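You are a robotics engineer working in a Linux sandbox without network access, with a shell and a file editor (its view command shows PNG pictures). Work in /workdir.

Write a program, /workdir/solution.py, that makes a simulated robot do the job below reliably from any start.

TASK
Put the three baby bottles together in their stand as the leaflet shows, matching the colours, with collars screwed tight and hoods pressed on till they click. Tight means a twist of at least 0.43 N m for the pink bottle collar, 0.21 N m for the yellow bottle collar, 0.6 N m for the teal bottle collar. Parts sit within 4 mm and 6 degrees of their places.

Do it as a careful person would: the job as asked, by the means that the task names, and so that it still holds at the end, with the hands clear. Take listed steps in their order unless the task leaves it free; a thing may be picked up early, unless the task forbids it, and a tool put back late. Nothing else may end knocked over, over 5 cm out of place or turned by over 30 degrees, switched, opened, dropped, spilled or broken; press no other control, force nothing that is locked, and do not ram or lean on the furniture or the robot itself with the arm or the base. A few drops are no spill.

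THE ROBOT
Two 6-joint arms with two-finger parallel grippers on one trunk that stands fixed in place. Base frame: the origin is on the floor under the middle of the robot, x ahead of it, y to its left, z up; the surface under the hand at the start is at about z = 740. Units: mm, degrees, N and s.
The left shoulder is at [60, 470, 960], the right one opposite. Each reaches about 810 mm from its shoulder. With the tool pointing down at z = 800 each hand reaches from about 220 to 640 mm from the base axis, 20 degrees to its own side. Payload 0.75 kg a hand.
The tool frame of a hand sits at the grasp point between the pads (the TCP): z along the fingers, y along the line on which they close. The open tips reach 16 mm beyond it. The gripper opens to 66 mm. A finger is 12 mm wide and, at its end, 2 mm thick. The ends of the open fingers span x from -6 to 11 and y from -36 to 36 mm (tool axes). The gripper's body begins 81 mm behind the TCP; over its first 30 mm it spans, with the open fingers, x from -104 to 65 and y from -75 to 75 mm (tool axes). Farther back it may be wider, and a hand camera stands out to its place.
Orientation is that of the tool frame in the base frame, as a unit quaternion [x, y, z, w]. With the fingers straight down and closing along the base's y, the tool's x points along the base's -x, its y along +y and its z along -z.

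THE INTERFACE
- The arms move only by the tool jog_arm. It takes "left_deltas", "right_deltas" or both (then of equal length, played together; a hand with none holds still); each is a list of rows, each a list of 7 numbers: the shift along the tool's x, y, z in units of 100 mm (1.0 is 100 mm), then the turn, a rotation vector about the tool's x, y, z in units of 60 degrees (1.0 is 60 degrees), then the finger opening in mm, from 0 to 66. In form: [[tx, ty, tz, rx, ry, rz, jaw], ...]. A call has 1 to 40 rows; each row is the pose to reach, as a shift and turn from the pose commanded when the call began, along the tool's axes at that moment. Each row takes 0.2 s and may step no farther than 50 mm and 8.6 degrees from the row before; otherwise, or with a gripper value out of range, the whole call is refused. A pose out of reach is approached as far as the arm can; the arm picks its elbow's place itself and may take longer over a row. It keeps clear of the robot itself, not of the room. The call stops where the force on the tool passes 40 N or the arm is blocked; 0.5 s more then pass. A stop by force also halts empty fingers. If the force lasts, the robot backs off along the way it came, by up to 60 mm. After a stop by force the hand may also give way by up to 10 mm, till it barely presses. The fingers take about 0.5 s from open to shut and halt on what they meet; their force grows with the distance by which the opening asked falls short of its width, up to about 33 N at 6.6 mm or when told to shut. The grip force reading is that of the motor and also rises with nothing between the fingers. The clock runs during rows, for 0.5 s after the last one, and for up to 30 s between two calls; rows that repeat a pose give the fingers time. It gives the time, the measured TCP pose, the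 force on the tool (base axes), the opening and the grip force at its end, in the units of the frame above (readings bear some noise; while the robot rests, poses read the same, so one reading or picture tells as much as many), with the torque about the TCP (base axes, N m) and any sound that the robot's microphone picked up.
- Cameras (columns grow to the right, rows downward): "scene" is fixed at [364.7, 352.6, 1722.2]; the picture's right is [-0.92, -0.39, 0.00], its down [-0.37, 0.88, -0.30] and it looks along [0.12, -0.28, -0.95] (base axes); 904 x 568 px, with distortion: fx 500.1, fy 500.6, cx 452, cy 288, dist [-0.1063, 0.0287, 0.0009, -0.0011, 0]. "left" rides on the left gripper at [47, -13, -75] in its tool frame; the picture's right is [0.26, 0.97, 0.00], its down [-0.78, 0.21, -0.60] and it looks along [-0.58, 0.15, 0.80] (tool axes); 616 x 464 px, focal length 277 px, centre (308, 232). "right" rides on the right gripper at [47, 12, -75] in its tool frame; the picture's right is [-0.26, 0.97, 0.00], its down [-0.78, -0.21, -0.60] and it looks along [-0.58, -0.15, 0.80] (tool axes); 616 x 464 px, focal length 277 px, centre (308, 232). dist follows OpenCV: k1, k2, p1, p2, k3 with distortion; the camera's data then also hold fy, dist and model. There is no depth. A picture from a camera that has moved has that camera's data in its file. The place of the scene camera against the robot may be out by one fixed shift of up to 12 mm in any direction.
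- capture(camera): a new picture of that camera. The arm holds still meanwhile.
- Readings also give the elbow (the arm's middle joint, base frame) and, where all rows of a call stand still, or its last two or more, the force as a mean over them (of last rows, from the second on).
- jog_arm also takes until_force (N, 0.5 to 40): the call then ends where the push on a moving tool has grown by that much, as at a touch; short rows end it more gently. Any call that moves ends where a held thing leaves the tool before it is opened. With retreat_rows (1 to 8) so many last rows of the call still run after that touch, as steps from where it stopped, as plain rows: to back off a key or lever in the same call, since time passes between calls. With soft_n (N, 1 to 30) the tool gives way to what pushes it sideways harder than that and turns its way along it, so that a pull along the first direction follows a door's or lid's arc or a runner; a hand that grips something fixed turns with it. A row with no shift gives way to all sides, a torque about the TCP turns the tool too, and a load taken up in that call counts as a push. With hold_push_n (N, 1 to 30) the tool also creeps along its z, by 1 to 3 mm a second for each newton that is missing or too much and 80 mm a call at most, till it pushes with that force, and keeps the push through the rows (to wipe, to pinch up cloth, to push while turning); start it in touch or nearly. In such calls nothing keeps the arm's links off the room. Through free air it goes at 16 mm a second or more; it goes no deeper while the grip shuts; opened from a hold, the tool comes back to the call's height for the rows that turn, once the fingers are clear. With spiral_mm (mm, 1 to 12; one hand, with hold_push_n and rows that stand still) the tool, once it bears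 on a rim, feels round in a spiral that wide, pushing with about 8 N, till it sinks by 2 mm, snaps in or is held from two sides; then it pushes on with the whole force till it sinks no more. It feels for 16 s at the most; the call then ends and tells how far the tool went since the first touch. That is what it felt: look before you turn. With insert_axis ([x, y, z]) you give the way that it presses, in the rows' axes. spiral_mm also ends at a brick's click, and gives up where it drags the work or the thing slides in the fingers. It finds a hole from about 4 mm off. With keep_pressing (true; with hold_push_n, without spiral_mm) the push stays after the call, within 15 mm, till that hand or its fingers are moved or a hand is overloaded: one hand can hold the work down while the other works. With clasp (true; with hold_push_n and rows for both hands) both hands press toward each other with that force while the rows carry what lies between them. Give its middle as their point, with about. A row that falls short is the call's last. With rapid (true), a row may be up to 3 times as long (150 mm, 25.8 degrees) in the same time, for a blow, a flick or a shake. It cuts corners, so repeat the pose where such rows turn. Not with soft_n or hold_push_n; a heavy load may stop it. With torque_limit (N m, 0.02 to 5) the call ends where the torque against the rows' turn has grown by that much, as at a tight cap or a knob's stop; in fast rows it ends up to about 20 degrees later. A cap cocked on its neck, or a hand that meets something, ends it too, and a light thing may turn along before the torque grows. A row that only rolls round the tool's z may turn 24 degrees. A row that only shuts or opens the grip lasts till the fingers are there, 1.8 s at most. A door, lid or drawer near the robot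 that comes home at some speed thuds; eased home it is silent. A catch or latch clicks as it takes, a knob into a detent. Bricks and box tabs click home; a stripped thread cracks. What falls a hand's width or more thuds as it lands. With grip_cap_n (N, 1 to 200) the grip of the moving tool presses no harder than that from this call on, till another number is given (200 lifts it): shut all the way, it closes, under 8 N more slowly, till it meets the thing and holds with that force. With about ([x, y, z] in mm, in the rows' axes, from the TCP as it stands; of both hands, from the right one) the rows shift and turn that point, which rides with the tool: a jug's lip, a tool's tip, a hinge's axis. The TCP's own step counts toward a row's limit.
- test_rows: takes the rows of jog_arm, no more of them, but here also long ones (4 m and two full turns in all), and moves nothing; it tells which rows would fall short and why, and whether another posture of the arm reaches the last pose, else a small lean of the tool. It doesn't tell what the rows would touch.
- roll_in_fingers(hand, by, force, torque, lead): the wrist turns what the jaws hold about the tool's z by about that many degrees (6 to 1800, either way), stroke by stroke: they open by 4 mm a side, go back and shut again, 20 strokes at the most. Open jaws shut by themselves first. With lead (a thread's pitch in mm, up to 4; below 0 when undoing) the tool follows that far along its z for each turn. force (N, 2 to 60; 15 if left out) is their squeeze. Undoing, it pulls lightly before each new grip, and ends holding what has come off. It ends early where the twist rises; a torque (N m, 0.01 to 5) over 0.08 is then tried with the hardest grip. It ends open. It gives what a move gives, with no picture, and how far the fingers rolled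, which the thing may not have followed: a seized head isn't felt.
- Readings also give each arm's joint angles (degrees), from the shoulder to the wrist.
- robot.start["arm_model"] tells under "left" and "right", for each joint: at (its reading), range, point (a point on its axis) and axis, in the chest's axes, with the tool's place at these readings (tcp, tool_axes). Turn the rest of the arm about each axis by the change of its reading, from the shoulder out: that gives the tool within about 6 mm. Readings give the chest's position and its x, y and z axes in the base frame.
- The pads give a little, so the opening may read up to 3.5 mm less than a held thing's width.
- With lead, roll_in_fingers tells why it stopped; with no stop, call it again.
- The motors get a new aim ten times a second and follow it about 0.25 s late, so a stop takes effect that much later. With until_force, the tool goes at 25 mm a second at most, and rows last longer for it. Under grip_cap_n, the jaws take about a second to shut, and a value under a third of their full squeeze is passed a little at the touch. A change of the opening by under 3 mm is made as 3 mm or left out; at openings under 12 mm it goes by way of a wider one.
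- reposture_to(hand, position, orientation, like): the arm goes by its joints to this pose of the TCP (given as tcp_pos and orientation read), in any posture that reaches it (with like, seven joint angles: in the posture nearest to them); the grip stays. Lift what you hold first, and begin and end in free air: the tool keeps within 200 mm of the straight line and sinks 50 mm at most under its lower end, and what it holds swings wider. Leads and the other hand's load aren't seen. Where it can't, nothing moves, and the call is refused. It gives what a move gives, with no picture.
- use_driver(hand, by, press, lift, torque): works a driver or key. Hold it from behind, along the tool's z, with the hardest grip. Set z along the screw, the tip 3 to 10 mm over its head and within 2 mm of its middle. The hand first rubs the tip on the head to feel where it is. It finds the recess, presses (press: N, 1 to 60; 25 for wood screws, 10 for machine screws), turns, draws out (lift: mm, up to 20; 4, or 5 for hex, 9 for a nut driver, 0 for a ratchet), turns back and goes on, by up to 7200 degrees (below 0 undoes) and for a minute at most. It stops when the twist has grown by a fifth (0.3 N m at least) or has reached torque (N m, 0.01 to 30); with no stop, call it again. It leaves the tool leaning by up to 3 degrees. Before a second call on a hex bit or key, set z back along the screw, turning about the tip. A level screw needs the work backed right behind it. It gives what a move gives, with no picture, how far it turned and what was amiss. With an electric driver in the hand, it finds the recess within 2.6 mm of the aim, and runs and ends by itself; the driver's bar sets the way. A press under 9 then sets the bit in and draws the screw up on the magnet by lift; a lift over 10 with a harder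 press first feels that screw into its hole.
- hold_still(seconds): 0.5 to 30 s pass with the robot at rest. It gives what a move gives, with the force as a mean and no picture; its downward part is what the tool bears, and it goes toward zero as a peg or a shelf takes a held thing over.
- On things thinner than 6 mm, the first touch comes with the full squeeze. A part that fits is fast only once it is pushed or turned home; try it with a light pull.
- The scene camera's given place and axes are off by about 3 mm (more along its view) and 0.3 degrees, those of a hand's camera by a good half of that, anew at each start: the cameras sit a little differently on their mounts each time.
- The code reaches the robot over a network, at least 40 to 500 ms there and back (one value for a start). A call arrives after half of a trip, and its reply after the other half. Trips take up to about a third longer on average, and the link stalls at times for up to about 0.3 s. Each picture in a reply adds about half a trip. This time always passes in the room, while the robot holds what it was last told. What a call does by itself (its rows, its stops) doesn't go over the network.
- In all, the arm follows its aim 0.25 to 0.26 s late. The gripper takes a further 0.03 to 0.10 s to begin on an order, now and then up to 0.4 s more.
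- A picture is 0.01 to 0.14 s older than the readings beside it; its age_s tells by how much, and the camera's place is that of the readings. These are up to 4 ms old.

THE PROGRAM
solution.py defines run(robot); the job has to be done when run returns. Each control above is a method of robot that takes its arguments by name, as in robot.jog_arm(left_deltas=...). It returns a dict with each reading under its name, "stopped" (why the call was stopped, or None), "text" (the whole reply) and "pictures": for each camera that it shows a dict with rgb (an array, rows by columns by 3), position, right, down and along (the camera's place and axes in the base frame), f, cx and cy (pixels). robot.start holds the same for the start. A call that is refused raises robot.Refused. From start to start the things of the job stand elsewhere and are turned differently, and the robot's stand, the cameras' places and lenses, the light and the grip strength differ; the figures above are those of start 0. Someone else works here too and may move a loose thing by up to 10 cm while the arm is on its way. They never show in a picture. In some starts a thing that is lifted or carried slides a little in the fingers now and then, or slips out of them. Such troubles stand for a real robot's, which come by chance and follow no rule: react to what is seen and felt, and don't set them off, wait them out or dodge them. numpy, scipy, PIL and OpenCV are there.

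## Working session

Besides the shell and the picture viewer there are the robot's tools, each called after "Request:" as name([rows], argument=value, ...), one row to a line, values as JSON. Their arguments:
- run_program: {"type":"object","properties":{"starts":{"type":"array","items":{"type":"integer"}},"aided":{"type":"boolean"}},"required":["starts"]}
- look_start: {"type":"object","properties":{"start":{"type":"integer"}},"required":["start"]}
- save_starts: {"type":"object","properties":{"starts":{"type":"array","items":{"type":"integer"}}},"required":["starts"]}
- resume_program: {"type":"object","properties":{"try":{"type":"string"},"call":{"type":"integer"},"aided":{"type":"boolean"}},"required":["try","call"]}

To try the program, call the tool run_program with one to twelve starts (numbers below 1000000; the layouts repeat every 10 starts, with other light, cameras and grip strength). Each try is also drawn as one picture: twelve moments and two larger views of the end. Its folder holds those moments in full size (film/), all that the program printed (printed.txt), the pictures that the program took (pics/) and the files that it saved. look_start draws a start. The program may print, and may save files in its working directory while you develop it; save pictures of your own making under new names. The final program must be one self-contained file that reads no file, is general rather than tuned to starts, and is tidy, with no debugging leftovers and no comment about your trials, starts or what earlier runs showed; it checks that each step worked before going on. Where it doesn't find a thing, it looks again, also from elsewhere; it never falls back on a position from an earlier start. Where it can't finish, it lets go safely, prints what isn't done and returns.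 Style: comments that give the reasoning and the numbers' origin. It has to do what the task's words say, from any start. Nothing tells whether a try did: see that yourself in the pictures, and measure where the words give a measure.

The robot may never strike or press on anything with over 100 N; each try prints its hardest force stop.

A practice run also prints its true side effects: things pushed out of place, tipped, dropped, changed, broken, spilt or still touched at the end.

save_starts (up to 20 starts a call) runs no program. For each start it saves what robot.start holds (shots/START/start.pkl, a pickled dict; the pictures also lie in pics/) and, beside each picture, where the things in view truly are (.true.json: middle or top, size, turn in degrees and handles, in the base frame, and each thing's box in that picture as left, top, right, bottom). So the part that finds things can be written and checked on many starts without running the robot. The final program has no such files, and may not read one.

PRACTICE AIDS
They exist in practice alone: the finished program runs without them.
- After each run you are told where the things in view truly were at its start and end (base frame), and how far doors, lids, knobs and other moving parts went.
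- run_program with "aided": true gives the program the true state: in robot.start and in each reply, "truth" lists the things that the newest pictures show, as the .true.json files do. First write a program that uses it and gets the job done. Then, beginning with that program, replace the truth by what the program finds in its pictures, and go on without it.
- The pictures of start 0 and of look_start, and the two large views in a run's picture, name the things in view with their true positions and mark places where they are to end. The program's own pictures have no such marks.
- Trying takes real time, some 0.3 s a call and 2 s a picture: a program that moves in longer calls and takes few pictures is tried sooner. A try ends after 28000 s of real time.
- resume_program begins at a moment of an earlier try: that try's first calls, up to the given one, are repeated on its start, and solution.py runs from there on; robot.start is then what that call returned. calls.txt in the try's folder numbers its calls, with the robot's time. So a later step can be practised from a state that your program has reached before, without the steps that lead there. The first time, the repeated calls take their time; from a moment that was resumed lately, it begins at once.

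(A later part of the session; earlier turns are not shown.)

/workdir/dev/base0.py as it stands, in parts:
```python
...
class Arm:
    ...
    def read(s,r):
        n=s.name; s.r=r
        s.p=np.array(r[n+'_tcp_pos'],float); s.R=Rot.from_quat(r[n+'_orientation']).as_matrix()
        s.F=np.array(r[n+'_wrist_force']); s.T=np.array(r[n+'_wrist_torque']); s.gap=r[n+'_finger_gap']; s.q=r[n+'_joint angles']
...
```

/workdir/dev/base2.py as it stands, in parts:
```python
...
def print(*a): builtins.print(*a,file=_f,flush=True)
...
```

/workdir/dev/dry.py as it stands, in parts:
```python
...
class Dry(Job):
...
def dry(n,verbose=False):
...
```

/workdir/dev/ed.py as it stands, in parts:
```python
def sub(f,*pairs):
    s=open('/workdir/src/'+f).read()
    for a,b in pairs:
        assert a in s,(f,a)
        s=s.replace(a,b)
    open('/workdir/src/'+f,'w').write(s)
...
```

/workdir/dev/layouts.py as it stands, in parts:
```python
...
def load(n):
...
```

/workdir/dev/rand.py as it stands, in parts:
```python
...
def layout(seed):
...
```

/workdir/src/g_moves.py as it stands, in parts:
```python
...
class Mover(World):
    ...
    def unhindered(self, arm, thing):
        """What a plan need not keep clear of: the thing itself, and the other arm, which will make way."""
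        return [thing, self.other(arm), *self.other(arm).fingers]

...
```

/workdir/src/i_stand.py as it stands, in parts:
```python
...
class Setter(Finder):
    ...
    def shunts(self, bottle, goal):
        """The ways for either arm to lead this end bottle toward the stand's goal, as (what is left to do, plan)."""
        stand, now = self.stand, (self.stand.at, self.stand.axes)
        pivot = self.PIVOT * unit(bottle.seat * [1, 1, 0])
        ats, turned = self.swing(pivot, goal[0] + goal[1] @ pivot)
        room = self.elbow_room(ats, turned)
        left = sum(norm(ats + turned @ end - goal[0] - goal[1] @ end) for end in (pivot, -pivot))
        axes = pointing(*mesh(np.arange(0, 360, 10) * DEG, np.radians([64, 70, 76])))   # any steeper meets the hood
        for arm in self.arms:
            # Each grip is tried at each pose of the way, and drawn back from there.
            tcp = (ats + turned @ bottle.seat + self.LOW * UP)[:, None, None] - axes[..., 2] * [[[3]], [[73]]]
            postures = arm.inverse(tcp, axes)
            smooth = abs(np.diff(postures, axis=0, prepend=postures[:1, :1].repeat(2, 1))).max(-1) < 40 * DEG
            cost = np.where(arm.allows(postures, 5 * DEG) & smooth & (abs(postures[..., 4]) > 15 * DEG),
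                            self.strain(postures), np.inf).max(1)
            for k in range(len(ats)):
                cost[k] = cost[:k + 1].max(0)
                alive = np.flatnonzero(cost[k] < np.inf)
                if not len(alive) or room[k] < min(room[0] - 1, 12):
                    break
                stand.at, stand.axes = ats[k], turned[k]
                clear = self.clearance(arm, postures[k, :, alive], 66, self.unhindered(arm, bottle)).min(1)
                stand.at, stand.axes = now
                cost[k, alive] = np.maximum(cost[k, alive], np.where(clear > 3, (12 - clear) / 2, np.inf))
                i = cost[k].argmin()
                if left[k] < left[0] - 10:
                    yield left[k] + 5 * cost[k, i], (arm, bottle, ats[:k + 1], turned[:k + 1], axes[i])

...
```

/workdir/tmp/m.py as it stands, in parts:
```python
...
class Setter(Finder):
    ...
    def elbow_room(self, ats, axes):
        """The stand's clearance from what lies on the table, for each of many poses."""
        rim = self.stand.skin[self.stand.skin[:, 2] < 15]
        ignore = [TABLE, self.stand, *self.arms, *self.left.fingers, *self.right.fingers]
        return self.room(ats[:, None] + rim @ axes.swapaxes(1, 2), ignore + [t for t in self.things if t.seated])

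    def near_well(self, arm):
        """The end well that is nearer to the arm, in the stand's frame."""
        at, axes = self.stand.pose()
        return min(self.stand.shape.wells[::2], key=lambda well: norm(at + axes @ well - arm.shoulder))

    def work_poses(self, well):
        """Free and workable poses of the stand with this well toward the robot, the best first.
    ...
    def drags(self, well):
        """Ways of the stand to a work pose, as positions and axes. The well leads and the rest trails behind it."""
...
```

```bash
cd /workdir && cat src/e_vision.py src/f_world.py
```

```text
# ------------------------------------------------------------------------------------------------------ pictures

CONTRAST = np.array([.15, 1., 1.])  # shading changes brightness far more than hue, so brightness counts little


def likeness(looks, paint):
    """1 for a pixel that looks like the paint, 0 for one that does not. Light bleaches a hue, and shade deepens it."""
    paint, chroma = LOOKS[paint], looks[..., 1:]
    strength = np.sum(chroma * paint[..., 1:], axis=-1) / (norm(paint[..., 1:]) ** 2 + 1e-6)
    nearest = paint[..., 1:] * np.clip(strength, np.clip(.35 - looks[..., 0], .15, .45), 2.2)[..., None]
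    off = norm(chroma - nearest) / (.08 + .2 * norm(nearest))
    return np.exp(-.5 * (off ** 2 + (looks[..., 0] - paint[..., 0]) ** 2))


class Camera(Body):
    def __init__(self, robot, belief, name, arm=None):
        super().__init__(belief, name)
        picture = robot.start['pictures'][name]
        at, axes = arm.pose() if arm else (np.zeros(3), np.eye(3))
        view = turn(turn_vector(np.transpose([picture[key] for key in ('right', 'down', 'along')])))
        # The stated errors of the mounts; the scene camera has a shift of up to 12 mm on top.
        self.put(arm, (picture['position'] - at) @ axes, axes.T @ view, *(([1.3, 1.3, 2.2], .15) if arm else (7., .3)))
        self.whites = []            # the table's colour in its pictures so far


class Edges:
    """Points on a thing's visible edges: in its own frame, with their normals in the picture, paints and weights."""

    def __init__(self, points, normals, inside, outside, weights, faint, sheen):
        self.points, self.normals, self.inside, self.outside, self.weights = points, normals, inside, outside, weights
        self.faint, self.sheen = faint, sheen


class View:
    """One picture, with the means to fit the models of things to it."""
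    BORDER = 60                     # room for what straightening the lens pushes outward

    def __init__(self, camera, picture, solids):
        self.camera, self.solids = camera, solids
        rgb, self.valid = picture['rgb'], np.ones(picture['rgb'].shape[:2], np.uint8)
        self.focal = np.array([picture['f'], picture.get('fy', picture['f'])])
        self.centre = np.array([picture['cx'], picture['cy']]) - .5
        if picture.get('dist') is not None:
            lens = lambda centre: np.r_[np.c_[np.diag(self.focal), centre], [[0, 0, 1]]]
            maps = cv2.initUndistortRectifyMap(lens(self.centre), np.array(picture['dist']), None,
                                               lens(self.centre + self.BORDER),
                                               tuple(n + 2 * self.BORDER for n in rgb.shape[1::-1]), cv2.CV_32FC1)
            rgb, self.valid = cv2.remap(rgb, *maps, cv2.INTER_CUBIC), cv2.remap(self.valid, *maps, cv2.INTER_NEAREST)
            self.centre = self.centre + self.BORDER
        self.valid = cv2.erode(self.valid, np.ones((11, 11)), borderType=cv2.BORDER_CONSTANT, borderValue=0)
        self.rgb = cv2.GaussianBlur(rgb.astype(np.float32), (0, 0), .7)
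        self.refresh()
        # 200 is a well lit table; the 12 keeps the grain of dark pixels from passing for colour.
        logs = np.log((self.rgb * (200 / self.white()).astype(np.float32) + 12) / 212)
        self.looks = np.dstack([logs.mean(2), logs[..., 0] - logs[..., 1], logs[..., 2] - logs[..., 1]])

    def refresh(self):
        self.eye, self.axes = self.camera.pose()
        self.scene = self.solids()

    def white(self):
        """The bare table's colour, which takes out the camera's cast and exposure."""
        pixels = np.mgrid[8:self.rgb.shape[1]:16, 8:self.rgb.shape[0]:16].reshape(2, -1).T
        depth, paint, _ = self.trace(pixels)
        spots = self.eye + self.rays(pixels) * np.minimum(depth, 1e4)[:, None]
        near = (spots[:, 0] > 200) & (spots[:, 0] < 680) & (abs(spots[:, 1]) < 500)
        colours = self.sample(self.rgb, pixels)[(paint == PAINT['table']) & near & self.shows(pixels)]
        if len(colours) > 100 or not self.camera.whites:
            colours = colours if len(colours) > 10 else self.rgb.reshape(-1, 3)
            self.camera.whites.append(np.median(colours[colours.sum(1) >= np.median(colours.sum(1))], axis=0) * .96)
        return np.median(self.camera.whites[-7:], axis=0)

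    def project(self, points):
        local = (points - self.eye) @ self.axes
        return local[..., :2] / np.maximum(local[..., 2:], 5) * self.focal + self.centre

    def rays(self, pixels):
        return unit(np.c_[(pixels - self.centre) / self.focal, np.ones(len(pixels))]) @ self.axes.T

    def shows(self, pixels):
        return self.sample(self.valid, pixels, cv2.INTER_NEAREST) > 0

    @staticmethod
    def sample(image, pixels, how=cv2.INTER_LINEAR):
        grid = np.asarray(pixels, np.float32).reshape((-1,) + pixels.shape[-2:])
        values = cv2.remap(image, grid, None, how, borderMode=cv2.BORDER_REPLICATE)
        return values.reshape(pixels.shape[:-1] + image.shape[2:])

    def trace(self, pixels, instead=None):
        """Depth, paint and owner of what the model has at these pixels; `instead` is a solid in another place."""
        rays = self.rays(pixels)
        depth, paint = np.full(len(rays), np.inf), np.full(len(rays), PAINT['table'])
        owners = np.full(len(rays), None)
        scene = [solid for solid in self.scene if solid[3] is not instead[3]] + [instead] if instead else self.scene
        for shape, at, axes, owner in scene:
            middle = at + axes @ shape.middle - self.eye
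            near = np.flatnonzero(middle @ middle - np.maximum(rays @ middle, 0) ** 2 < shape.radius ** 2)
            if len(near):
                far, skin = shape.hit((self.eye - at) @ axes, rays[near] @ axes)
                first = far < depth[near]
                depth[near[first]], paint[near[first]], owners[near[first]] = far[first], skin[first], owner
        return depth, paint, owners

    def edges(self, thing, at, axes):
        """The edges that the thing would show at this pose, or None."""
        parts, squash = [], thing.shape.squash
        for points, steps, inside, outside, counts in thing.shape.edges((self.eye - at) @ axes / squash):
            k = np.broadcast_to(counts, len(points))
            parts.append((points[k] * squash, steps[k] * squash,
                          np.full(k.sum(), PAINT[inside]), np.full(k.sum(), PAINT.get(outside, BEHIND))))
        local, steps, inside, outside = map(np.concatenate, zip(*parts))
        points = at + local @ axes.T
        pixels = self.project(points)
        keep = ((points - self.eye) @ self.axes[:, 2] > 20) & self.shows(pixels)
        if keep.sum() < 4:
            return None
        local, steps, inside, outside, points, pixels = (a[keep] for a in (local, steps, inside, outside, points, pixels))
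        along = (self.project(points + .1 * steps @ axes.T) - pixels) * 10
        normals = unit(along[:, ::-1] * [-1, 1])
        traced = self.trace(np.vstack([pixels, pixels - 2 * normals, pixels + 2.5 * normals]),
                            (thing.shape, at, axes, thing))
        depth, paint, owners = (a.reshape(3, -1) for a in traced)
        behind = depth - norm(points - self.eye)
        keep = ((behind[0] > -3) & (owners[1] == thing) & (paint[1] == inside)
                & np.where(outside == BEHIND, behind[2] > -3, (paint[2] == outside) & (owners[2] == thing)))
        # In front of another part of its own colour, a part stands out only by the shadow that it casts.
        faint = (paint[2] == inside) & (owners[2] != thing)
        outside = np.where(faint, SHADED[inside], paint[2])
        # A point counts by the stretch of edge it stands for, and by the contrast to be expected there.
        contrast = np.sqrt((LOOKS[inside] - LOOKS[outside]) ** 2 @ CONTRAST)
        weights = np.minimum(norm(along) / 4, 1.5) * np.minimum(contrast / .3, 1)
        weights[(inside == PAINT['glass']) & (outside != PAINT[thing.paint])] *= .4
        keep &= contrast > .05
        if keep.sum() < 4:
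            return None
        sheen = thing.shape.sheen * self.focal[0] / norm(points - self.eye)
        return Edges(*(a[keep] for a in (local, normals, inside, outside, weights, faint, sheen)))

    def response(self, edges, pixels, reach=2.):
        """For pixels[edge point, place]: from 0 to 1, how like the expected edge the picture is there."""
        inner = self.sample(self.looks, pixels - (np.maximum(edges.sheen, reach)[:, None] * edges.normals)[:, None])
        outer = self.sample(self.looks, pixels + reach * edges.normals[:, None])
        expected = LOOKS[edges.inside] - LOOKS[edges.outside]
        probe = expected * CONTRAST / (expected ** 2 @ CONTRAST)[:, None]
        share = ((inner - outer) @ probe[:, :, None])[..., 0]
        share = np.where(edges.inside[:, None] == PAINT['glass'], abs(share), share)    # glass is lighter or darker
        return np.clip(3 * share - .2, 0, 1) * np.minimum(1.5 * likeness(inner, edges.inside[:, None]), 1)

    def slopes(self, points, middle):
        """Pixels per shift of, and turn about, `middle`: [point, pixel axis, 6]."""
        local = (points - self.eye) @ self.axes
        shift = (self.axes.T[:2] - (local[:, :2] / local[:, 2:])[..., None] * self.axes[:, 2])
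        shift = shift * (self.focal / local[:, 2:])[..., None]
        return np.concatenate([shift, np.cross((points - middle)[:, None], shift)], axis=2)

    def scatter(self, edges, at, axes, middle, root):
        """Tries poses drawn from the doubt (root @ root.T), and narrows down on the best. Gives its twist."""
        some = slice(None, None, 1 + len(edges.points) // 90)
        few = Edges(*(a[some] for a in vars(edges).values()))
        points = at + few.points @ axes.T
        pixels, slopes = self.project(points), self.slopes(points, middle) @ root
        best, spread, random = np.zeros(6), 1.3 * np.eye(6), np.random.default_rng(0)
        for _ in range(5):
            blur = np.sqrt(np.mean(norm(slopes @ spread) ** 2))
            if blur < 1:
                break
            tries = best + random.normal(size=(int(np.clip(30 * blur ** 2, 150, 2500)), 6)) @ spread.T
            tries[0] = best
            found = self.response(few, pixels[:, None] + (slopes @ tries.T).swapaxes(1, 2), np.clip(blur / 4, 2, 4))
            order = np.argsort(.01 * norm(tries) ** 2 - few.weights @ found / few.weights.sum())
            best = tries[order[0]]
            spread = np.linalg.cholesky(.3 * np.cov(tries[order[:12]].T) + .06 * spread @ spread.T)
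        return root @ best

    def snap(self, edges, pixels, reach):
        """Looks along each normal for the edge. Gives where it is and how sure that is."""
        steps = np.arange(-reach - 1, reach + 1.01, .5)
        line = pixels[:, None] + steps[:, None] * edges.normals[:, None]
        colours = self.sample(self.rgb, line)
        sharp, like = norm(colours[:, 2:] - colours[:, :-2]), self.response(edges, line[:, 1:-1])
        peaks = (sharp[:, 1:-1] >= sharp[:, :-2]) & (sharp[:, 1:-1] >= sharp[:, 2:])
        merit = peaks * (np.sqrt(sharp) * like)[:, 1:-1] * np.exp(-.5 * (steps[2:-2] / reach) ** 2)
        rows, k = np.arange(len(pixels)), merit.argmax(1) + 1
        a, b, c = (sharp[rows, k + i] for i in (-1, 0, 1))
        place = steps[k + 1] + np.clip(.25 * (a - c) / np.minimum(a - 2 * b + c, -1e-3), -.5, .5)
        return pixels + place[:, None] * edges.normals, like[rows, k] * np.minimum(b / 6, 1) * (merit.max(1) > 0)

    def misses(self, fit, at, axes):
        return np.sum((fit.pixels - self.project(at + fit.points @ axes.T)) * fit.normals, axis=1)

    def evidence(self, fit, at, axes, middle):
        """Information matrix and vector of a fit on the thing's twist about `middle`."""
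        slopes = np.sum(self.slopes(at + fit.points @ axes.T, middle) * fit.normals[..., None], axis=1)
        weighted = slopes.T * fit.trust
        return weighted @ slopes, weighted @ self.misses(fit, at, axes)

    def vagueness(self, thing, middle):
        """What no number of edge points can average out: the model's errors and a third of a pixel."""
        sigma = np.hypot(thing.shape.vagueness, norm(middle - self.eye) / self.focal[0] / 3)
        return np.diag(np.repeat([sigma, sigma / thing.shape.radius], 3) ** 2)

    def fit(self, thing, at, axes, doubt):
        """Fits the thing near a pose; `doubt` is the covariance of a twist about its middle. None if it is hidden."""
        middle = at + axes @ thing.shape.middle
        moved = lambda twist: (middle + twist[:3] + turn(twist[3:]) @ (at - middle), turn(twist[3:]) @ axes)
        doubt = doubt + self.vagueness(thing, middle)
        fit = self.edges(thing, at, axes)
        if not fit:
            return None
        twist = self.scatter(fit, at, axes, middle, np.linalg.cholesky(doubt))
        for reach in (4, 3, 2):
            fit = self.edges(thing, *moved(twist)) if reach != 3 and twist.any() else fit
            if not fit:
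                return None
            here, turned = moved(twist)
            fit.pixels, fit.sure = self.snap(fit, self.project(here + fit.points @ turned.T), reach)
            for _ in range(2):
                # An edge point is good to a third of the reach; those that stray farther are weighted down.
                misses, slack = self.misses(fit, *moved(twist)), reach / 3
                fit.trust = fit.weights * fit.sure / (slack + misses ** 2 / (4 * slack)) ** 2
                matrix, vector = self.evidence(fit, *moved(twist), middle + twist[:3])
                twist = np.linalg.solve(np.eye(6) + doubt @ matrix, doubt @ (vector + matrix @ twist))
        # Glass alone is no proof: only the band tells one bottle from another.
        plain = fit.weights * ~fit.faint
        telling = plain * ((fit.inside != PAINT['glass']) | (fit.outside == PAINT[thing.paint]))
        fit.thing, fit.pose, fit.extent = thing, moved(twist), 4 * telling.sum()
        shown = fit.sure / (1 + (misses / 1.8) ** 4)
        fit.quality = min(weights @ shown / (weights.sum() + 1e-6) for weights in (telling, plain))
        fit.surprise = np.sqrt(twist @ np.linalg.solve(doubt, twist))
        return fit

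    def fill(self, fit):
        """How far the picture has the thing's own colour within the outline; this tells a hood from a collar."""
        thing, (at, axes) = fit.thing, fit.pose
        corners = self.project(at + thing.shape.corners @ axes.T)
        pixels = corners.min(0) + np.ptp(corners, axis=0) * np.mgrid[:1:24j, :1:24j].reshape(2, -1).T
        _, paint, owners = self.trace(pixels, (thing.shape, at, axes, thing))
        own = (owners == thing) & (paint == PAINT[thing.paint]) & self.shows(pixels)
        like = likeness(self.sample(self.looks, pixels), PAINT[thing.paint])[own]
        return np.minimum(2.5 * like, 1).sum() / (own.sum() + 1e-6)

    def spots(self, paint, height, size):
        """Likely places of a patch of a paint and size at a height, as (position, yaw), the best first."""
        cell, corner = 4., np.array([180., -620.])
        grid = np.mgrid[:170, :310].transpose(1, 2, 0) * cell + corner
        points = np.dstack([grid, np.full(grid.shape[:2], height)])
        pixels = self.project(points)
        seen = self.shows(pixels) & ((points - self.eye) @ self.axes[:, 2] > 20)
        looks = self.sample(self.looks, pixels)
        plan = seen * likeness(looks, PAINT[paint]) * (1 - likeness(looks, PAINT['table']))
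        span = int(norm(np.array(size)) / 2 / cell) + 5
        offsets = np.mgrid[-span:span + 1, -span:span + 1].transpose(1, 2, 0) * cell
        yaws, scores = np.arange(0, 180, 5 if size[0] != size[1] else 180) * DEG, []
        for yaw in yaws:
            out = (abs(offsets @ about_z(yaw)[:2, :2]) - np.array(size) / 2).max(2)
            patch, border = (out < 0) & (out > -25), (out > 4) & (out < 16)
            scores.append(cv2.filter2D(plan, -1, patch / patch.sum() - border / border.sum()))
        score, yaw = np.max(scores, axis=0), yaws[np.argmax(scores, axis=0)]
        peaks = np.argwhere((score == cv2.dilate(score, np.ones((11, 11)))) & (score > .04) & seen)
        return [(points[i, j], yaw[i, j]) for i, j in sorted(peaks, key=lambda p: -score[tuple(p)])]


# --------------------------------------------------------------------------------------------------------- things

class Thing(Body):
    # For a search: the height and size of the patch of its paint that each kind shows from above.
    PATCHES = dict(tray=(10, (170, 260)), stand=(36, STAND_SIZE[:2]), bottle=(77, (36, 36)), teat=(12, (30, 30)),
                   collar=(15, (44, 44)), hood=(25, (44, 44)))
    # The tilts in degrees at which a part that has fallen over comes to rest; they follow from its outline.
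    FALLEN = dict(bottle=(90,), teat=(113,), collar=(90, 180), hood=(91.5, 180))

    def __init__(self, belief, kind, paint, colour=None):
        shape = Tray() if kind == 'tray' else Stand() if kind == 'stand' else part_shape(kind, paint)
        super().__init__(belief, f'{paint} {kind}' if paint in COLOURS else kind, shape, paint)
        self.kind, self.colour, self.part = kind, colour, isinstance(shape, Turned)
        self.skin = shape.skin(10)
        self.base = self.seat = None    # what it goes on, and where its own base then is in that one's frame
        self.known, self.seen, self.missed, self.sightings = False, False, False, 0

    @property
    def seated(self):
        return self.known and self.base is not None and self.parent is self.base

    def goal(self):
        at, axes = self.base.pose()
        return at + axes @ self.seat

    def fits(self, at, axes):
        """Whether this pose is in its place, by the task's 4 mm and 6 degrees; a collar may be screwed down."""
        off = at - self.goal()
        off[2] -= np.clip(off[2], -THREAD, 0) * (self.kind == 'collar')
        return norm(off) < 4 and axes[2, 2] > np.cos(6 * DEG)


class World:
    """The arms, the cameras and the things, kept up to date from pictures."""
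    GOOD = .6                       # the share of a thing's expected edges that a picture must show
    SURPRISE = 6.                   # sigmas by which a fit may differ from what was believed

    def __init__(self, robot):
        self.robot, self.belief = robot, Belief()
        self.left, self.right = self.arms = [Arm(robot, self.belief, name) for name in ('left', 'right')]
        for arm in self.arms:
            arm.camera = Camera(robot, self.belief, arm.name, arm)
        self.overhead = Camera(robot, self.belief, 'scene')
        self.trays = [Thing(self.belief, 'tray', 'tray') for _ in range(2)]
        self.stand = Thing(self.belief, 'stand', 'wood')
        self.bottles, self.teats, self.collars, self.hoods = (
            {colour: Thing(self.belief, kind, 'amber' if kind == 'teat' else colour, colour) for colour in COLOURS}
            for kind in ('bottle', 'teat', 'collar', 'hood'))
        self.labels = np.zeros((3, 3))
        self.home = None                # the stand's pose before the robot moved it
        self.twists, self.clicked = {}, set()       # by colour: the tight collars' twists, and the hoods that are home
        self.things = [member for member in self.belief.members if isinstance(member, Thing)]

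    def solids(self):
        room = [(shape, np.zeros(3), np.eye(3), shape) for shape in (TABLE, PLATFORM)]
        return (room + [(thing.shape, *thing.pose(), thing) for thing in self.things if thing.known]
                + self.left.solids() + self.right.solids())

    def floor(self, point):
        """The height of what a loose part rests on there."""
        for thing, height in ((self.stand, STAND_SIZE[2]), *((tray, TRAY_FLOOR) for tray in self.trays)):
            at, axes = thing.pose()
            if thing.known and (abs((point - at) @ axes) < thing.shape.half)[:2].all():
                return TABLE_Z + height
        return TABLE_Z

    def resting(self, thing, spot, yaw, tilt=0.):
        """The pose of a loose thing whose middle is over a spot."""
        axes = about_z(yaw) @ about_y(tilt)
        floor = self.floor(spot) if thing.part else TABLE_Z
        return np.r_[(spot - axes @ thing.shape.middle)[:2], floor - (thing.shape.corners @ axes[2]).min()], axes

    def photograph(self, camera):
        return View(camera, self.robot.capture(camera=camera.name)['pictures'][camera.name], self.solids)

    def relative(self, view, thing):
        """The thing's middle, and how the errors twist the thing about it as seen from the camera."""
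        middle = thing.middle()
        return middle, thing.motion(middle) - view.camera.motion(middle)

    def update(self, view, things):
        """Corrects the belief by those of the things that the picture shows where expected. Gives all fits.

        The largest go first, and each narrows the search for the next. The update is worked out anew from the
        same start each time, as the first corrections are too large to be linear.
        """
        belief, fits, taken = self.belief, {}, []
        prior, total = belief.cov, np.zeros(len(belief.cov))
        extents = {thing: edges.weights.sum() for thing in things if (edges := view.edges(thing, *thing.pose()))}
        queue = sorted(extents, key=lambda thing: (thing.name != 'finger', -extents[thing]))
        again = []
        while queue:
            thing = queue.pop(0)
            jac = self.relative(view, thing)[1]
            doubt = jac @ belief.cov @ jac.T
            fit = fits[thing] = view.fit(thing, *thing.pose(), doubt)
            if not fit:
                continue
            fit.good = fit.extent > 24 and fit.quality > self.GOOD and fit.surprise < self.SURPRISE
            if not fit.good:
                if thing not in again and len(taken) < len(extents) // 2:
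                    again.append(thing)
                    queue.append(thing)
                continue
            taken.append(fit)
            for _ in range(2 if len(taken) < 5 else 1):
                matrix, vector = np.zeros_like(prior), np.zeros_like(total)
                for other in taken:
                    middle, jac = self.relative(view, other.thing)
                    own, pull = view.evidence(other, *other.thing.pose(), middle)
                    blunt = np.linalg.inv(np.eye(6) + own @ view.vagueness(other.thing, middle))
                    matrix += jac.T @ blunt @ own @ jac
                    vector += jac.T @ blunt @ pull
                cov = np.linalg.solve(np.eye(len(prior)) + prior @ matrix, prior)
                step = cov @ (vector + matrix @ total) - total
                belief.cov, total = (cov + cov.T) / 2, total + step
                belief.nudge(step)
                view.refresh()
        return {thing: fit for thing, fit in fits.items() if fit}

    def spots(self, view, thing, fallen=False):
        """The likeliest places and yaws of a loose thing by its paint, leaving out what other things account for."""
        height, size = thing.PATCHES[thing.kind]
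        spots = [(spot, yaw) for spot, yaw in view.spots(thing.paint, TABLE_Z + (25 if fallen else height), size)[:40]
                 if not thing.part or view.trace(view.project(spot[None]))[2][0] in (None, TABLE, thing, *self.trays)]
        return spots[:8 if thing.kind == 'teat' else 4]

    def standing(self, view, thing):
        """Rough poses at which the picture may show the thing upright."""
        for spot, yaw in self.spots(view, thing):
            if thing.kind == 'bottle':
                spot = spot + 20 * unit((spot - view.eye) * [1, 1, 0])      # the band shows on the near side
            yield self.resting(thing, spot, yaw)

    def matches(self, view, thing, poses, shift, swing):
        """The good fits near these poses; the doubts are as for Body.loosen."""
        doubt = np.diag(np.r_[shift * np.ones(3), swing * np.full(3, DEG)] ** 2)
        for pose in poses:
            fit = view.fit(thing, *pose, doubt)
            if fit and fit.extent > 30 and fit.quality > self.GOOD:
                fit.quality *= view.fill(fit) if thing.part else 1
                if fit.quality > self.GOOD:
                    yield fit

    def taken(self, thing, at):
        return any(norm((at - other.point())[:2]) < (30 if thing.part else 100) for other in self.things
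                   if other.known and other is not thing and other.part == thing.part)

    def discover(self, view):
        """Searches for the things that are not yet borne out. Where two would fit one place, the better fit has it."""
        for part in (False, True):
            wanted = [thing for thing in self.things if thing.part == part
                      and (not thing.known or thing.missed and thing.sightings < 2)]
            fits = [fit for thing in wanted
                    for fit in self.matches(view, thing, self.standing(view, thing), (7, 7, 1), (.3, .3, 3))]
            found = []
            for fit in sorted(fits, key=lambda fit: -fit.quality):
                thing, (at, axes) = fit.thing, fit.pose
                if thing not in found and not self.taken(thing, at):
                    at, axes = self.resting(thing, at, heading(axes[:, 0]))
                    height = TRAY_FLOOR if part and self.floor(at) == TABLE_Z else .2   # its tray may not be known yet
                    found.append(thing.put(None, at, axes, (10, 10, height), (.05, .05, 0 if part else 3)))
                    thing.known, thing.sightings = True, 1
            view.refresh()
            view.fits |= self.update(view, found)

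    def read_labels(self, view):
        """Adds up how much of each colour the stand's sides show at each well."""
        at, axes = self.stand.pose()
        side = np.sign(axes[:, 1] @ (view.eye - at))
        patch = np.mgrid[-24:25:6, :1, 12:25:4].reshape(3, -1).T + [0, side * STAND_SIZE[1] / 2, 0]
        pixels = view.project(at + (self.stand.shape.wells[:, None] + patch) @ axes.T)
        _, paint, owners = (a.reshape(pixels.shape[:2]) for a in view.trace(pixels.reshape(-1, 2)))
        seen = view.shows(pixels) & (owners == self.stand) & (paint == PAINT['dark wood'])
        looks = view.sample(view.looks, pixels)
        for k, colour in enumerate(COLOURS):
            self.labels[:, k] += np.mean(seen * likeness(looks, PAINT[colour]), axis=1)

    def study(self, camera):
        """Updates all that a new picture shows, and notes what it should show but does not."""
        view = self.photograph(camera)
        known = [thing for thing in self.things if thing.known]
        fingers = camera.parent.fingers if camera.parent and camera.parent.gap > 40 else []
        view.fits = self.update(view, fingers + known)
        for thing in known:
            fit = view.fits.get(thing)
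            if fit and not fit.good and fit.extent > 60:
                # Perhaps it has slid in the fingers, or been nudged.
                doubt = np.diag(np.repeat([6, 6 * DEG if thing.parent else DEG], 3) ** 2)
                fit = view.fit(thing, *thing.pose(), doubt)
                if fit and fit.extent > 60 and fit.quality > self.GOOD + .15:
                    thing.loosen(*((6, 6) if thing.parent else ((6, 6, 0), (0, 0, 0 if thing.part else 3))))
                    view.fits |= self.update(view, [thing])
                thing.missed |= not view.fits[thing].good
            if thing in view.fits and view.fits[thing].good:
                thing.seen, thing.sightings = True, thing.sightings + 1
        return view

    def look(self, *cameras):
        """Gives the last camera's view."""
        for thing in self.things:
            thing.seen = thing.missed = False
        return [self.study(camera) for camera in cameras][-1]
```

```bash
cd /workdir && export OMP_NUM_THREADS=1 && sed -i 's/room\[k\] < min(room\[0\] - 1, 12)/room[k] < min(room[0] - 1, 4)/' src/i_stand.py && python3 dev/dry.py 0 | tail -1 && (python3 dev/rand.py 15 16 v | grep -E "shunt|Done|Not done|stand" | cut -c1-200 & python3 dev/rand.py 22 23 v > tmp/r22.txt; wait; grep -E "shunt|Done|Not done|stand" tmp/r22.txt | cut -c1-200); cat dev/layouts.py; python3 - <<'E'
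import sys; sys.path.insert(0,'/workdir/dev')
from layouts import load
for n in range(10):
    tr=load(n); print(n,[(t['name'][-5:],[round(x) for x in t['centre'][:2]],round(t['yaw'])) for t in tr if 'tray' in t['name'] or 'stand' in t['name']])
E
```

```text
0 {'rows': 1676} 10s
{'stand': (578.6889089271298, 100.4477883549471, -108.64678101684288), 'L': (450.7611621657005, 375.45959634730826, -110.41895579743812), 'R': (539.3788478375848, -164.08786205263686, -96.719612975645
  bring_stand  0.3s rows 89 [-51.  -2. 115.  -2.  43.   4.] tilt 25
4 stand [345.  90. 740.] -10
   right teal bottle [ 47.  66.  69. -59. -37.  40.] head 80 tilt 70   shunt  0.2s rows 97 [55. 20. 89.  1. 46. -2.] tilt 25
shunt [-189.7  -70.7    0. ] 83 
   left pink bottle [-36.  54.  91. -79.  66. 142.] head -120 tilt 64   shunt  0.3s rows 116 [-38.  13.  98.  -1.  44.   3.] tilt 25
shunt [-88.   11.6   0. ] 33 
   left pink bottle [-46.  47. 112. -46. -47.  17.] head -10 tilt 64   shunt  0.4s rows 53 [-37.  14.  97.  -1.  44.   3.] tilt 25
shunt [-82.1  12.9   0. ] 30 
   right teal bottle [ 54.  67.  68.  48. -32. -34.] head 30 tilt 70   shunt  0.3s rows 101 [51. 44. 51.  1. 60. -2.] tilt 25
shunt [-80.8   4.9   0. ] 30 
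   left pink bottle [-24.  50. 112.  31. -54. -10.] head -50 tilt 70   shunt  0.2s rows 104 [-34.  27.  79.  -1.  49.   2.] tilt 25
shunt [-0.  0.  0.] 0   watch  0.0s rows 5 [-43.   2. 106.  22.  31. -31.] tilt 45
Done. Twists read: pink 1.00 N m, yellow 1.00 N m, teal 1.00 N m
{'stand': (473.8802144937641, 53.12030273765103, -124.5093808578007), 'L': (596.7660050242208, 320.2738958697273, -72.55459715039092), 'R': (563.2822525732036, -260.5758295860534, -112.94244930098962)
  bring_stand  0.4s rows 91 [-51.  -2. 115.  -2.  43.   4.] tilt 25
4 stand [345.  90. 740.] -10
   right teal bottle [ 46.  68.  69. -52. -44.  33.] head 80 tilt 76   shunt  0.3s rows 102 [ 61.  11. 101.   1.  44.  -3.] tilt 25
shunt [-162.9  -35.9    0. ] 84 
   left pink bottle [-40.  52.  97. -76.  68. 146.] head -130 tilt 64   shunt  0.3s rows 120 [-45.  10. 101.  -1.  44.   3.] tilt 25
shunt [-41.3  19.3   0. ] 33 
   right teal bottle [ 60.  57.  91.  43. -44. -22.] head 30 tilt 70   shunt  0.4s rows 103 [56. 29. 76.  1. 50. -2.] tilt 25
shunt [-63.4  21.3   0. ] 25 
   left pink bottle [-29.  45. 116.  38. -49. -13.] head -60 tilt 64   shunt  0.2s rows 104 [-43.  18.  92.  -1.  46.   2.] tilt 25
shunt [ 0.4 -0.3  0. ] 0   watch  0.0s rows 5 [-50.  -8. 115.  15.  30. -20.] tilt 45
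Done. Twists read: pink 1.00 N m, yellow 1.00 N m, teal 1.00 N m
import json,numpy as np,cv2
def load(n):
    out={}
    for k in (n,n+10):
      for cam in ('scene','left','right'):
        d=json.load(open(f'/workdir/shots/{k}/pics/000_{cam}.true.json'))
        for t in (d if isinstance(d,list) else d['things']):
            key=(t['name'],round(t['centre'][0]/20),round(t['centre'][1]/20))
            if not any(o['name']==t['name'] and np.hypot(*np.subtract(o['centre'],t['centre'])[:2])<15 for o in out.values()): out[key]=t
    import pickle
    for nm,kw,r in pickle.load(open(f'/workdir/runs/014_start{n or 10}/calls.pkl','rb'))[1]:
        for t in r.get('truth') or []:
            if not any(o['name']==t['name'] and np.hypot(*np.subtract(o['centre'],t['centre'])[:2])<15 for o in out.values()): out[len(out)]=t
    return list(out.values())
def px(p): return (int(200-p[1]/3),int(340-p[0]/3))
def draw(things):
    im=np.full((340,400,3),255,np.uint8)
    for s in (470,-470):
        cv2.circle(im,px((60,s)),3,(0,0,0),-1)
        cv2.circle(im,px((60,s)),575//3,(200,200,200),1); cv2.circle(im,px((60,s)),670//3,(230,230,230),1)
    cv2.line(im,px((175,600)),px((175,-600)),(0,0,0),1)
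    for t in things:
        c=np.array(t['centre'][:2]); a=np.radians(t['yaw']); R=np.array([[np.cos(a),-np.sin(a)],[np.sin(a),np.cos(a)]])
        col={'pink':(180,105,255),'yell':(0,200,230),'teal':(160,160,0)}.get(t['name'][:4],(90,90,90))
        if any(k in t['name'] for k in('tray','stand','leaflet')):
            P=np.array([[1,1],[-1,1],[-1,-1],[1,-1]])*np.array(t['size'][:2])/2@R.T+c; cv2.polylines(im,[np.array([px(p) for p in P])],True,col,1)
        else: cv2.circle(im,px(c),int(t['size'][0]/6),col,-1 if 'hood' in t['name'] or 'baby' in t['name'] else 1)
    return im
if __name__=='__main__':
    ims=[draw(load(n)) for n in range(10)]
    for n,i in enumerate(ims): cv2.putText(i,str(n),(5,20),0,.7,(0,0,255),2)
    ims+=[ims[0]*0+255]*2
    cv2.imwrite('/workdir/tmp/a.png',np.vstack([np.hstack(ims[k:k+4]) for k in(0,4,8)]))
0 [('stand', [478, 73], -101), (' tray', [548, 342], -97), (' tray', [511, -236], -110)]
1 [('stand', [504, 103], -75), (' tray', [667, 374], -104), (' tray', [427, -137], -101)]
2 [('stand', [465, 84], -80), (' tray', [566, -199], -93), (' tray', [620, 359], -106)]
3 [('stand', [544, 85], -82), (' tray', [459, 381], -77), (' tray', [548, -221], -80)]
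4 [('stand', [589, 108], -98), (' tray', [561, -183], -105), (' tray', [533, 374], -102)]
5 [('stand', [564, 130], -93), (' tray', [455, -150], -100), (' tray', [643, 370], -96)]
6 [('stand', [485, 16], -102), (' tray', [521, -275], -87), (' tray', [598, 265], -101)]
7 [('stand', [521, 39], -102), (' tray', [517, -283], -80), (' tray', [617, 312], -111)]
8 [('stand', [555, 125], -107), (' tray', [476, 400], -99), (' tray', [563, -185], -102)]
9 [('stand', [496, 23], -128), (' tray', [525, -271], -90), (' tray', [580, 275], -107)]
```

```bash
cd /workdir && export OMP_NUM_THREADS=1 && cat dev/dry10.sh; cat dev/off.py | head -20; (python3 dev/rand.py 0 20 > tmp/ra.txt & sleep 5; python3 dev/rand.py 20 40 > tmp/rb.txt; wait); cat tmp/ra.txt tmp/rb.txt | cut -c1-170
```

```text
cd /workdir; export OMP_NUM_THREADS=1; (python3 dev/dry.py 0,1,2,3,4 > tmp/o1 2>&1 & sleep 1; python3 dev/dry.py 5,6,7,8,9 > tmp/o2 2>&1; wait; cat tmp/o1 tmp/o2)
import pickle,sys,glob,time,cv2,numpy as np
np.set_printoptions(suppress=True,precision=1,linewidth=220)
def source(files='abcdef'): return ''.join(open(f).read() for f in sorted(glob.glob('/workdir/src/*.py')) if f.split('/')[-1][0] in files)
_s=source('abcdefghijk')
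if open('/workdir/tmp/m.py').read()!=_s: open('/workdir/tmp/m.py','w').write(_s)
pass ; sys.path.insert(0,'/workdir/tmp')
import m; from m import *
class Fake:
    class Refused(Exception): pass
    def __init__(s,start): s.start=start
    def capture(s,camera): return s.next
def decode(r):
    r=dict(r); r['pictures']={k:{**v,'rgb':cv2.imdecode(v['rgb'],1)} for k,v in r['pictures'].items()}; return r
def truth_of(th,tr):
    c=[t for t in tr if (th.name.split()[-1]==t['name'].split()[-1]) and (th.paint not in COLOURS or th.paint in t['name'])]
    return min(c,key=lambda t:norm(np.array(t['centre'])-th.point())) if c else None
def draw(view,fits,sc=1):
    im=cv2.resize(np.clip(view.rgb,0,255).astype(np.uint8),None,fx=sc,fy=sc,interpolation=cv2.INTER_CUBIC)
    for th,f in fits.items():
        if not f: continue
0 OK [(486, 92, -127), (444, 384, -76), (519, -211, -93)] drags 1 shunts 4 15s [] 
1 OK [(602, 74, -121), (668, 331, -98), (559, -197, -93)] drags 2 shunts 2 11s [] 
2 OK [(491, 38, -80), (462, 315, -84), (444, -198, -104)] drags 1 shunts 3 13s [] 
3 OK [(480, 12, -80), (580, 254, -98), (496, -234, -86)] drags 1 shunts 2 10s [] 
4 OK [(527, 137, -69), (459, 414, -100), (554, -111, -80)] drags 1 shunts 3 11s [] 
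5 OK [(450, 98, -96), (505, 395, -114), (532, -219, -106)] drags 1 shunts 2 9s [] 
6 OK [(498, 78, -107), (530, 382, -89), (531, -185, -88)] drags 1 shunts 2 10s [] 
7 OK [(593, 91, -82), (494, 347, -78), (411, -221, -83)] drags 1 shunts 2 11s [] 
8 OK [(608, 47, -110), (629, 343, -99), (489, -220, -111)] drags 2 shunts 2 11s [] 
9 OK [(489, 126, -93), (627, 411, -76), (565, -196, -114)] drags 1 shunts 2 9s [] 
10 OK [(475, 139, -79), (476, 410, -111), (534, -176, -98)] drags 1 shunts 2 9s [] 
11 OK [(503, 90, -98), (599, 344, -111), (552, -207, -95)] drags 1 shunts 2 9s [] 
12 OK [(440, 124, -96), (466, 377, -98), (492, -152, -78)] drags 1 shunts 2 10s [] 
13 OK [(489, 143, -80), (460, 408, -80), (484, -139, -110)] drags 1 shunts 2 10s [] 
14 OK [(501, 120, -86), (646, 400, -92), (547, -181, -96)] drags 1 shunts 2 9s [] 
15 OK [(579, 100, -109), (451, 375, -110), (539, -164, -97)] drags 1 shunts 5 14s [] 
16 OK [(513, 82, -124), (524, 361, -116), (567, -233, -113)] drags 1 shunts 3 11s [] 
17 OK [(467, 123, -95), (528, 373, -100), (487, -169, -86)] drags 1 shunts 2 10s [] 
18 OK [(562, 58, -113), (460, 361, -92), (526, -230, -96)] drags 1 shunts 2 11s [] 
19 OK [(597, 61, -113), (454, 318, -85), (551, -223, -103)] drags 2 shunts 2 10s [] 
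20 OK [(518, 41, -122), (565, 304, -114), (428, -288, -87)] drags 1 shunts 3 13s [] 
21 OK [(498, 138, -103), (597, 404, -117), (457, -139, -85)] drags 1 shunts 2 10s [] 
22 OK [(474, 53, -125), (597, 320, -73), (563, -261, -113)] drags 1 shunts 4 13s [] 
23 OK [(549, 101, -122), (467, 381, -79), (446, -151, -86)] drags 1 shunts 3 13s [] 
24 OK [(509, 48, -94), (562, 322, -91), (567, -191, -85)] drags 1 shunts 2 9s [] 
25 OK [(440, 23, -117), (528, 258, -108), (588, -285, -110)] drags 1 shunts 4 13s [] 
26 OK [(480, 71, -126), (611, 363, -92), (524, -176, -93)] drags 1 shunts 4 14s [] 
27 OK [(493, 101, -122), (518, 401, -81), (412, -149, -103)] drags 1 shunts 4 15s [] 
28 OK [(496, 114, -79), (636, 354, -74), (472, -134, -94)] drags 1 shunts 3 11s [] 
29 OK [(574, 35, -92), (676, 330, -89), (444, -280, -98)] drags 1 shunts 2 12s [] 
30 OK [(513, 34, -124), (582, 324, -78), (469, -207, -99)] drags 1 shunts 2 14s [] 
31 OK [(540, 44, -69), (609, 294, -98), (429, -215, -103)] drags 1 shunts 2 10s [] 
32 OK [(537, 23, -107), (518, 306, -73), (584, -274, -82)] drags 1 shunts 2 11s [] 
33 OK [(537, 64, -74), (501, 341, -101), (546, -220, -107)] drags 1 shunts 2 9s [] 
34 OK [(588, 1, -115), (596, 269, -82), (569, -319, -94)] drags 2 shunts 3 13s [] 
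35 OK [(518, 49, -72), (667, 291, -117), (492, -272, -83)] drags 1 shunts 2 10s [] 
36 OK [(508, 26, -75), (537, 309, -94), (506, -291, -105)] drags 1 shunts 2 10s [] 
37 OK [(584, 16, -87), (499, 260, -85), (445, -243, -87)] drags 1 shunts 2 12s [] 
38 OK [(482, 70, -85), (592, 371, -115), (560, -209, -97)] drags 1 shunts 2 9s [] 
39 OK [(532, 73, -122), (514, 348, -81), (437, -180, -77)] drags 2 shunts 2 13s [] 
```

```bash
cd /workdir && export OMP_NUM_THREADS=1 && (python3 dev/rand.py 40 65 > tmp/ra.txt & python3 dev/rand.py 65 90 > tmp/rb.txt; wait); cat tmp/ra.txt tmp/rb.txt | grep -c OK; cat tmp/ra.txt tmp/rb.txt | grep -v '\[\] $' | cut -c1-220; sh dev/dry10.sh | grep -E "Done|Not|Setback" | sort | uniq -c; awk 'length>120{print FILENAME": "FNR": "length}' src/*.py; python3 -m pyflakes --version
```

```text
42
      1    left pink bottle [-18.  51. 108.  39. -53. -14.] head -50 tilt 70 shunt [-0.  0.  0.] 0 Done. Twists read: pink 1.00 N m, yellow 1.00 N m, teal 1.00 N m
      1    left pink bottle [-31.  48. 107.  27. -41. -12.] head -50 tilt 64 shunt [19.5 15.7  0. ] 2 Done. Twists read: pink 1.00 N m, yellow 1.00 N m, teal 1.00 N m
      1    left pink bottle [-35.  55.  89. -78.  66. 141.] head -120 tilt 64 shunt [-4.2 16.3  0. ] 0 Done. Twists read: pink 1.00 N m, yellow 1.00 N m, teal 1.00 N m
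      1    left pink bottle [-37.  59.  85. -75.  76. 143.] head -130 tilt 70 shunt [-0. -0.  0.] 0 Done. Twists read: pink 1.00 N m, yellow 1.00 N m, teal 1.00 N m
      1    left pink bottle [-40.  50. 102. -86.  63. 148.] head -120 tilt 64 shunt [-0.  0.  0.] 0 Done. Twists read: pink 1.00 N m, yellow 1.00 N m, teal 1.00 N m
      1    left pink bottle [-51.  49. 116.  33. -57.  -9.] head -80 tilt 70 shunt [-0.  0.  0.] 0 Done. Twists read: pink 1.00 N m, yellow 1.00 N m, teal 1.00 N m
      1    left pink bottle [-52.  49. 115.   9. -54.  -3.] head -60 tilt 70 shunt [-0.  0.  0.] 0 Done. Twists read: pink 1.00 N m, yellow 1.00 N m, teal 1.00 N m
      1    left pink bottle [-53.  46. 112.  10. -43.  -4.] head -60 tilt 64 shunt [-0. -0.  0.] 0 Done. Twists read: pink 1.00 N m, yellow 1.00 N m, teal 1.00 N m
      1    left pink bottle [-54.  44. 118.   8. -47.  -3.] head -60 tilt 64 shunt [-0.  0.  0.] 0 Done. Twists read: pink 1.00 N m, yellow 1.00 N m, teal 1.00 N m
      1    left pink bottle [-55.  45. 116.  19. -46.  -7.] head -70 tilt 64 shunt [-0.  0.  0.] 0 Done. Twists read: pink 1.00 N m, yellow 1.00 N m, teal 1.00 N m
src/b_shapes.py: 136: 123
src/c_belief.py: 3: 121
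src/e_vision.py: 119: 122
src/g_moves.py: 129: 121
src/h_find.py: 37: 122Traceback (most recent call last):
  File "/workdir/dev/rand.py", line 22, in <module>
    with contextlib.redirect_stdout(out): dry(4)
                                          ~~~^^^
  File "/workdir/dev/dry.py", line 41, in dry
    j.STEPS=34; j.run(); print(n,stat,f'{time.time()-t0:.0f}s')
                ~~~~~^^
  File "/workdir/tmp/m.py", line 1950, in run
    self.find(lost[-1])
    ~~~~~~~~~^^^^^^^^^^
  File "/workdir/tmp/m.py", line 1340, in find
    if pose := self.confirm(arm, thing, place, last):
               ~~~~~~~~~~~~^^^^^^^^^^^^^^^^^^^^^^^^^
  File "/workdir/tmp/m.py", line 1307, in confirm
    fits = [fit for fit in self.matches(view, thing, self.guesses(view, thing, last), (8, 8, 2), (3, 3, 10))
                           ~~~~~~~~~~~~^^^^^^^^^^^^^^^^^^^^^^^^^^^^^^^^^^^^^^^^^^^^^^^^^^^^^^^^^^^^^^^^^^^^^
  File "/workdir/tmp/m.py", line 1011, in matches
    fit = view.fit(thing, *pose, doubt)
          ^^^^^^^^
AttributeError: 'NoneType' object has no attribute 'fit'
python3.13: No module named pyflakes
```

```bash
cd /workdir && export OMP_NUM_THREADS=1 && tail -1 tmp/ra.txt; tail -1 tmp/rb.txt; n=$(( $(tail -1 tmp/ra.txt | cut -d' ' -f1) + 1 )); [ $n = 65 ] && n=$(( $(tail -1 tmp/rb.txt | cut -d' ' -f1) + 1 )); echo $n; python3 dev/rand.py $n $((n+1)) v 2>&1 | grep -vE "^  (watch|File)" | head -20 | cut -c1-250
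```

```text
64 OK [(584, 8, -115), (658, 246, -91), (496, -314, -98)] drags 2 shunts 3 13s [] 
81 OK [(596, 7, -86), (538, 311, -102), (535, -300, -107)] drags 2 shunts 2 11s [] 
82
{'stand': (585.3139513175046, 144.65761909586342, -116.50344324117175), 'L': (675.2348991101651, 408.25884772986024, -74.74176383212999), 'R': (450.3143384118512, -115.87619375221743, -76.9131282598661)}
Setback: there is no way to bring the stand within reach of both hands
Traceback (most recent call last):
AttributeError: 'NoneType' object has no attribute 'fit'
```

```bash
cd /workdir && export OMP_NUM_THREADS=1 && cat > tmp/w.py <<'E'
import sys; sys.path.insert(0,'/workdir/dev'); sys.argv=['x','0','0']
exec(open('/workdir/dev/rand.py').read())
tr,P=layout(82); D.load=lambda n:tr
from layouts import draw as dr; cv2.imwrite('/workdir/tmp/a.png',cv2.resize(dr(tr),None,fx=2,fy=2))
def plan(self):
    for arm in self.arms:
        well=self.near_well(arm); ws=list(self.work_poses(well)); print(arm.name,len(ws),len(list(self.drags(well))), self.elbow_room(self.stand.at[None],self.stand.axes[None]))
    sys.exit()
D.Dry.plan_drag=plan
dry(4,True)
E
python3 tmp/w.py
```

```text
left 21 0 [11.2]
right 21 64 [11.2]
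```

View /workdir/tmp/a.png

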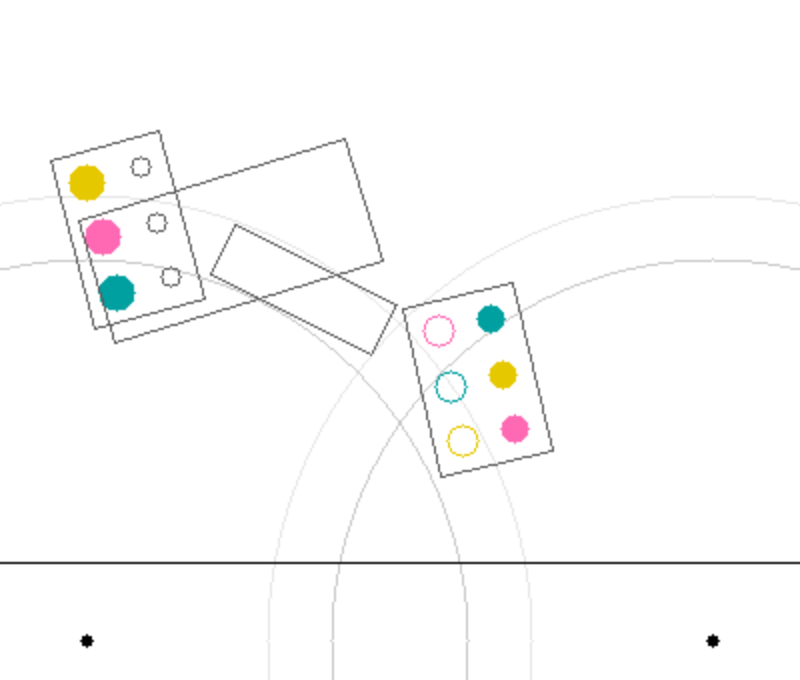

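```bash
cd /workdir && export OMP_NUM_THREADS=1 && python3 - <<'E'
exec(open('dev/ed.py').read())
sub('src/i_stand.py',("""        for arm in self.arms:
            well, ignore = self.near_well(arm), self.unhindered(arm, self.stand)
""","""        for arm, nearer in (*zip(self.arms, self.arms), *permutations(self.arms)):
            well, ignore = self.near_well(nearer), self.unhindered(arm, self.stand)
"""))
E
cat dev/ed.py; python3 dev/rand.py 82 90 2>&1 | cut -c1-200; sed -n 136p src/b_shapes.py; sed -n 3p src/c_belief.py; sed -n 119p src/e_vision.py; sed -n 129p src/g_moves.py; sed -n 37p src/h_find.py
```

```text
def sub(f,*pairs):
    s=open('/workdir/src/'+f).read()
    for a,b in pairs:
        assert a in s,(f,a)
        s=s.replace(a,b)
    open('/workdir/src/'+f,'w').write(s)
def between(f,a,b,new):
    s=open('/workdir/src/'+f).read(); i=s.index(a); j=s.index(b,i+1) if b else len(s)
    open('/workdir/src/'+f,'w').write(s[:i]+new+s[j:])
Traceback (most recent call last):
  File "/workdir/dev/rand.py", line 22, in <module>
    with contextlib.redirect_stdout(out): dry(4)
                                          ~~~^^^
  File "/workdir/dev/dry.py", line 41, in dry
    j.STEPS=34; j.run(); print(n,stat,f'{time.time()-t0:.0f}s')
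                ~~~~~^^
  File "/workdir/tmp/m.py", line 1950, in run
    self.find(lost[-1])
    ~~~~~~~~~^^^^^^^^^^
  File "/workdir/tmp/m.py", line 1340, in find
    if pose := self.confirm(arm, thing, place, last):
               ~~~~~~~~~~~~^^^^^^^^^^^^^^^^^^^^^^^^^
  File "/workdir/tmp/m.py", line 1307, in confirm
    fits = [fit for fit in self.matches(view, thing, self.guesses(view, thing, last), (8, 8, 2), (3, 3, 10))
                           ~~~~~~~~~~~~^^^^^^^^^^^^^^^^^^^^^^^^^^^^^^^^^^^^^^^^^^^^^^^^^^^^^^^^^^^^^^^^^^^^^
  File "/workdir/tmp/m.py", line 1011, in matches
    fit = view.fit(thing, *pose, doubt)
          ^^^^^^^^
AttributeError: 'NoneType' object has no attribute 'fit'
        super().__init__([(box((-x, x), (-y, y), (z - .1, z)), 'wood'), (box((-x, x), (-y, y), (0, z - .1)), 'dark wood')],
# ------------------------------------------------------------------------------------------- what is known, and how well
        local, steps, inside, outside, points, pixels = (a[keep] for a in (local, steps, inside, outside, points, pixels))
        """A cost for postures that are hard to steer: elbow nearly straight or shut, wrist nearly straight or rolled."""
            for part, base, seat in ((bottle, self.stand, well + WELL_FLOOR * UP), (self.teats[colour], bottle, 111 * UP),Traceback (most recent call last):
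  File "<stdin>", line 2, in <module>
  File "<string>", line 2, in sub
FileNotFoundError: [Errno 2] No such file or directory: '/workdir/src/src/i_stand.py'
```

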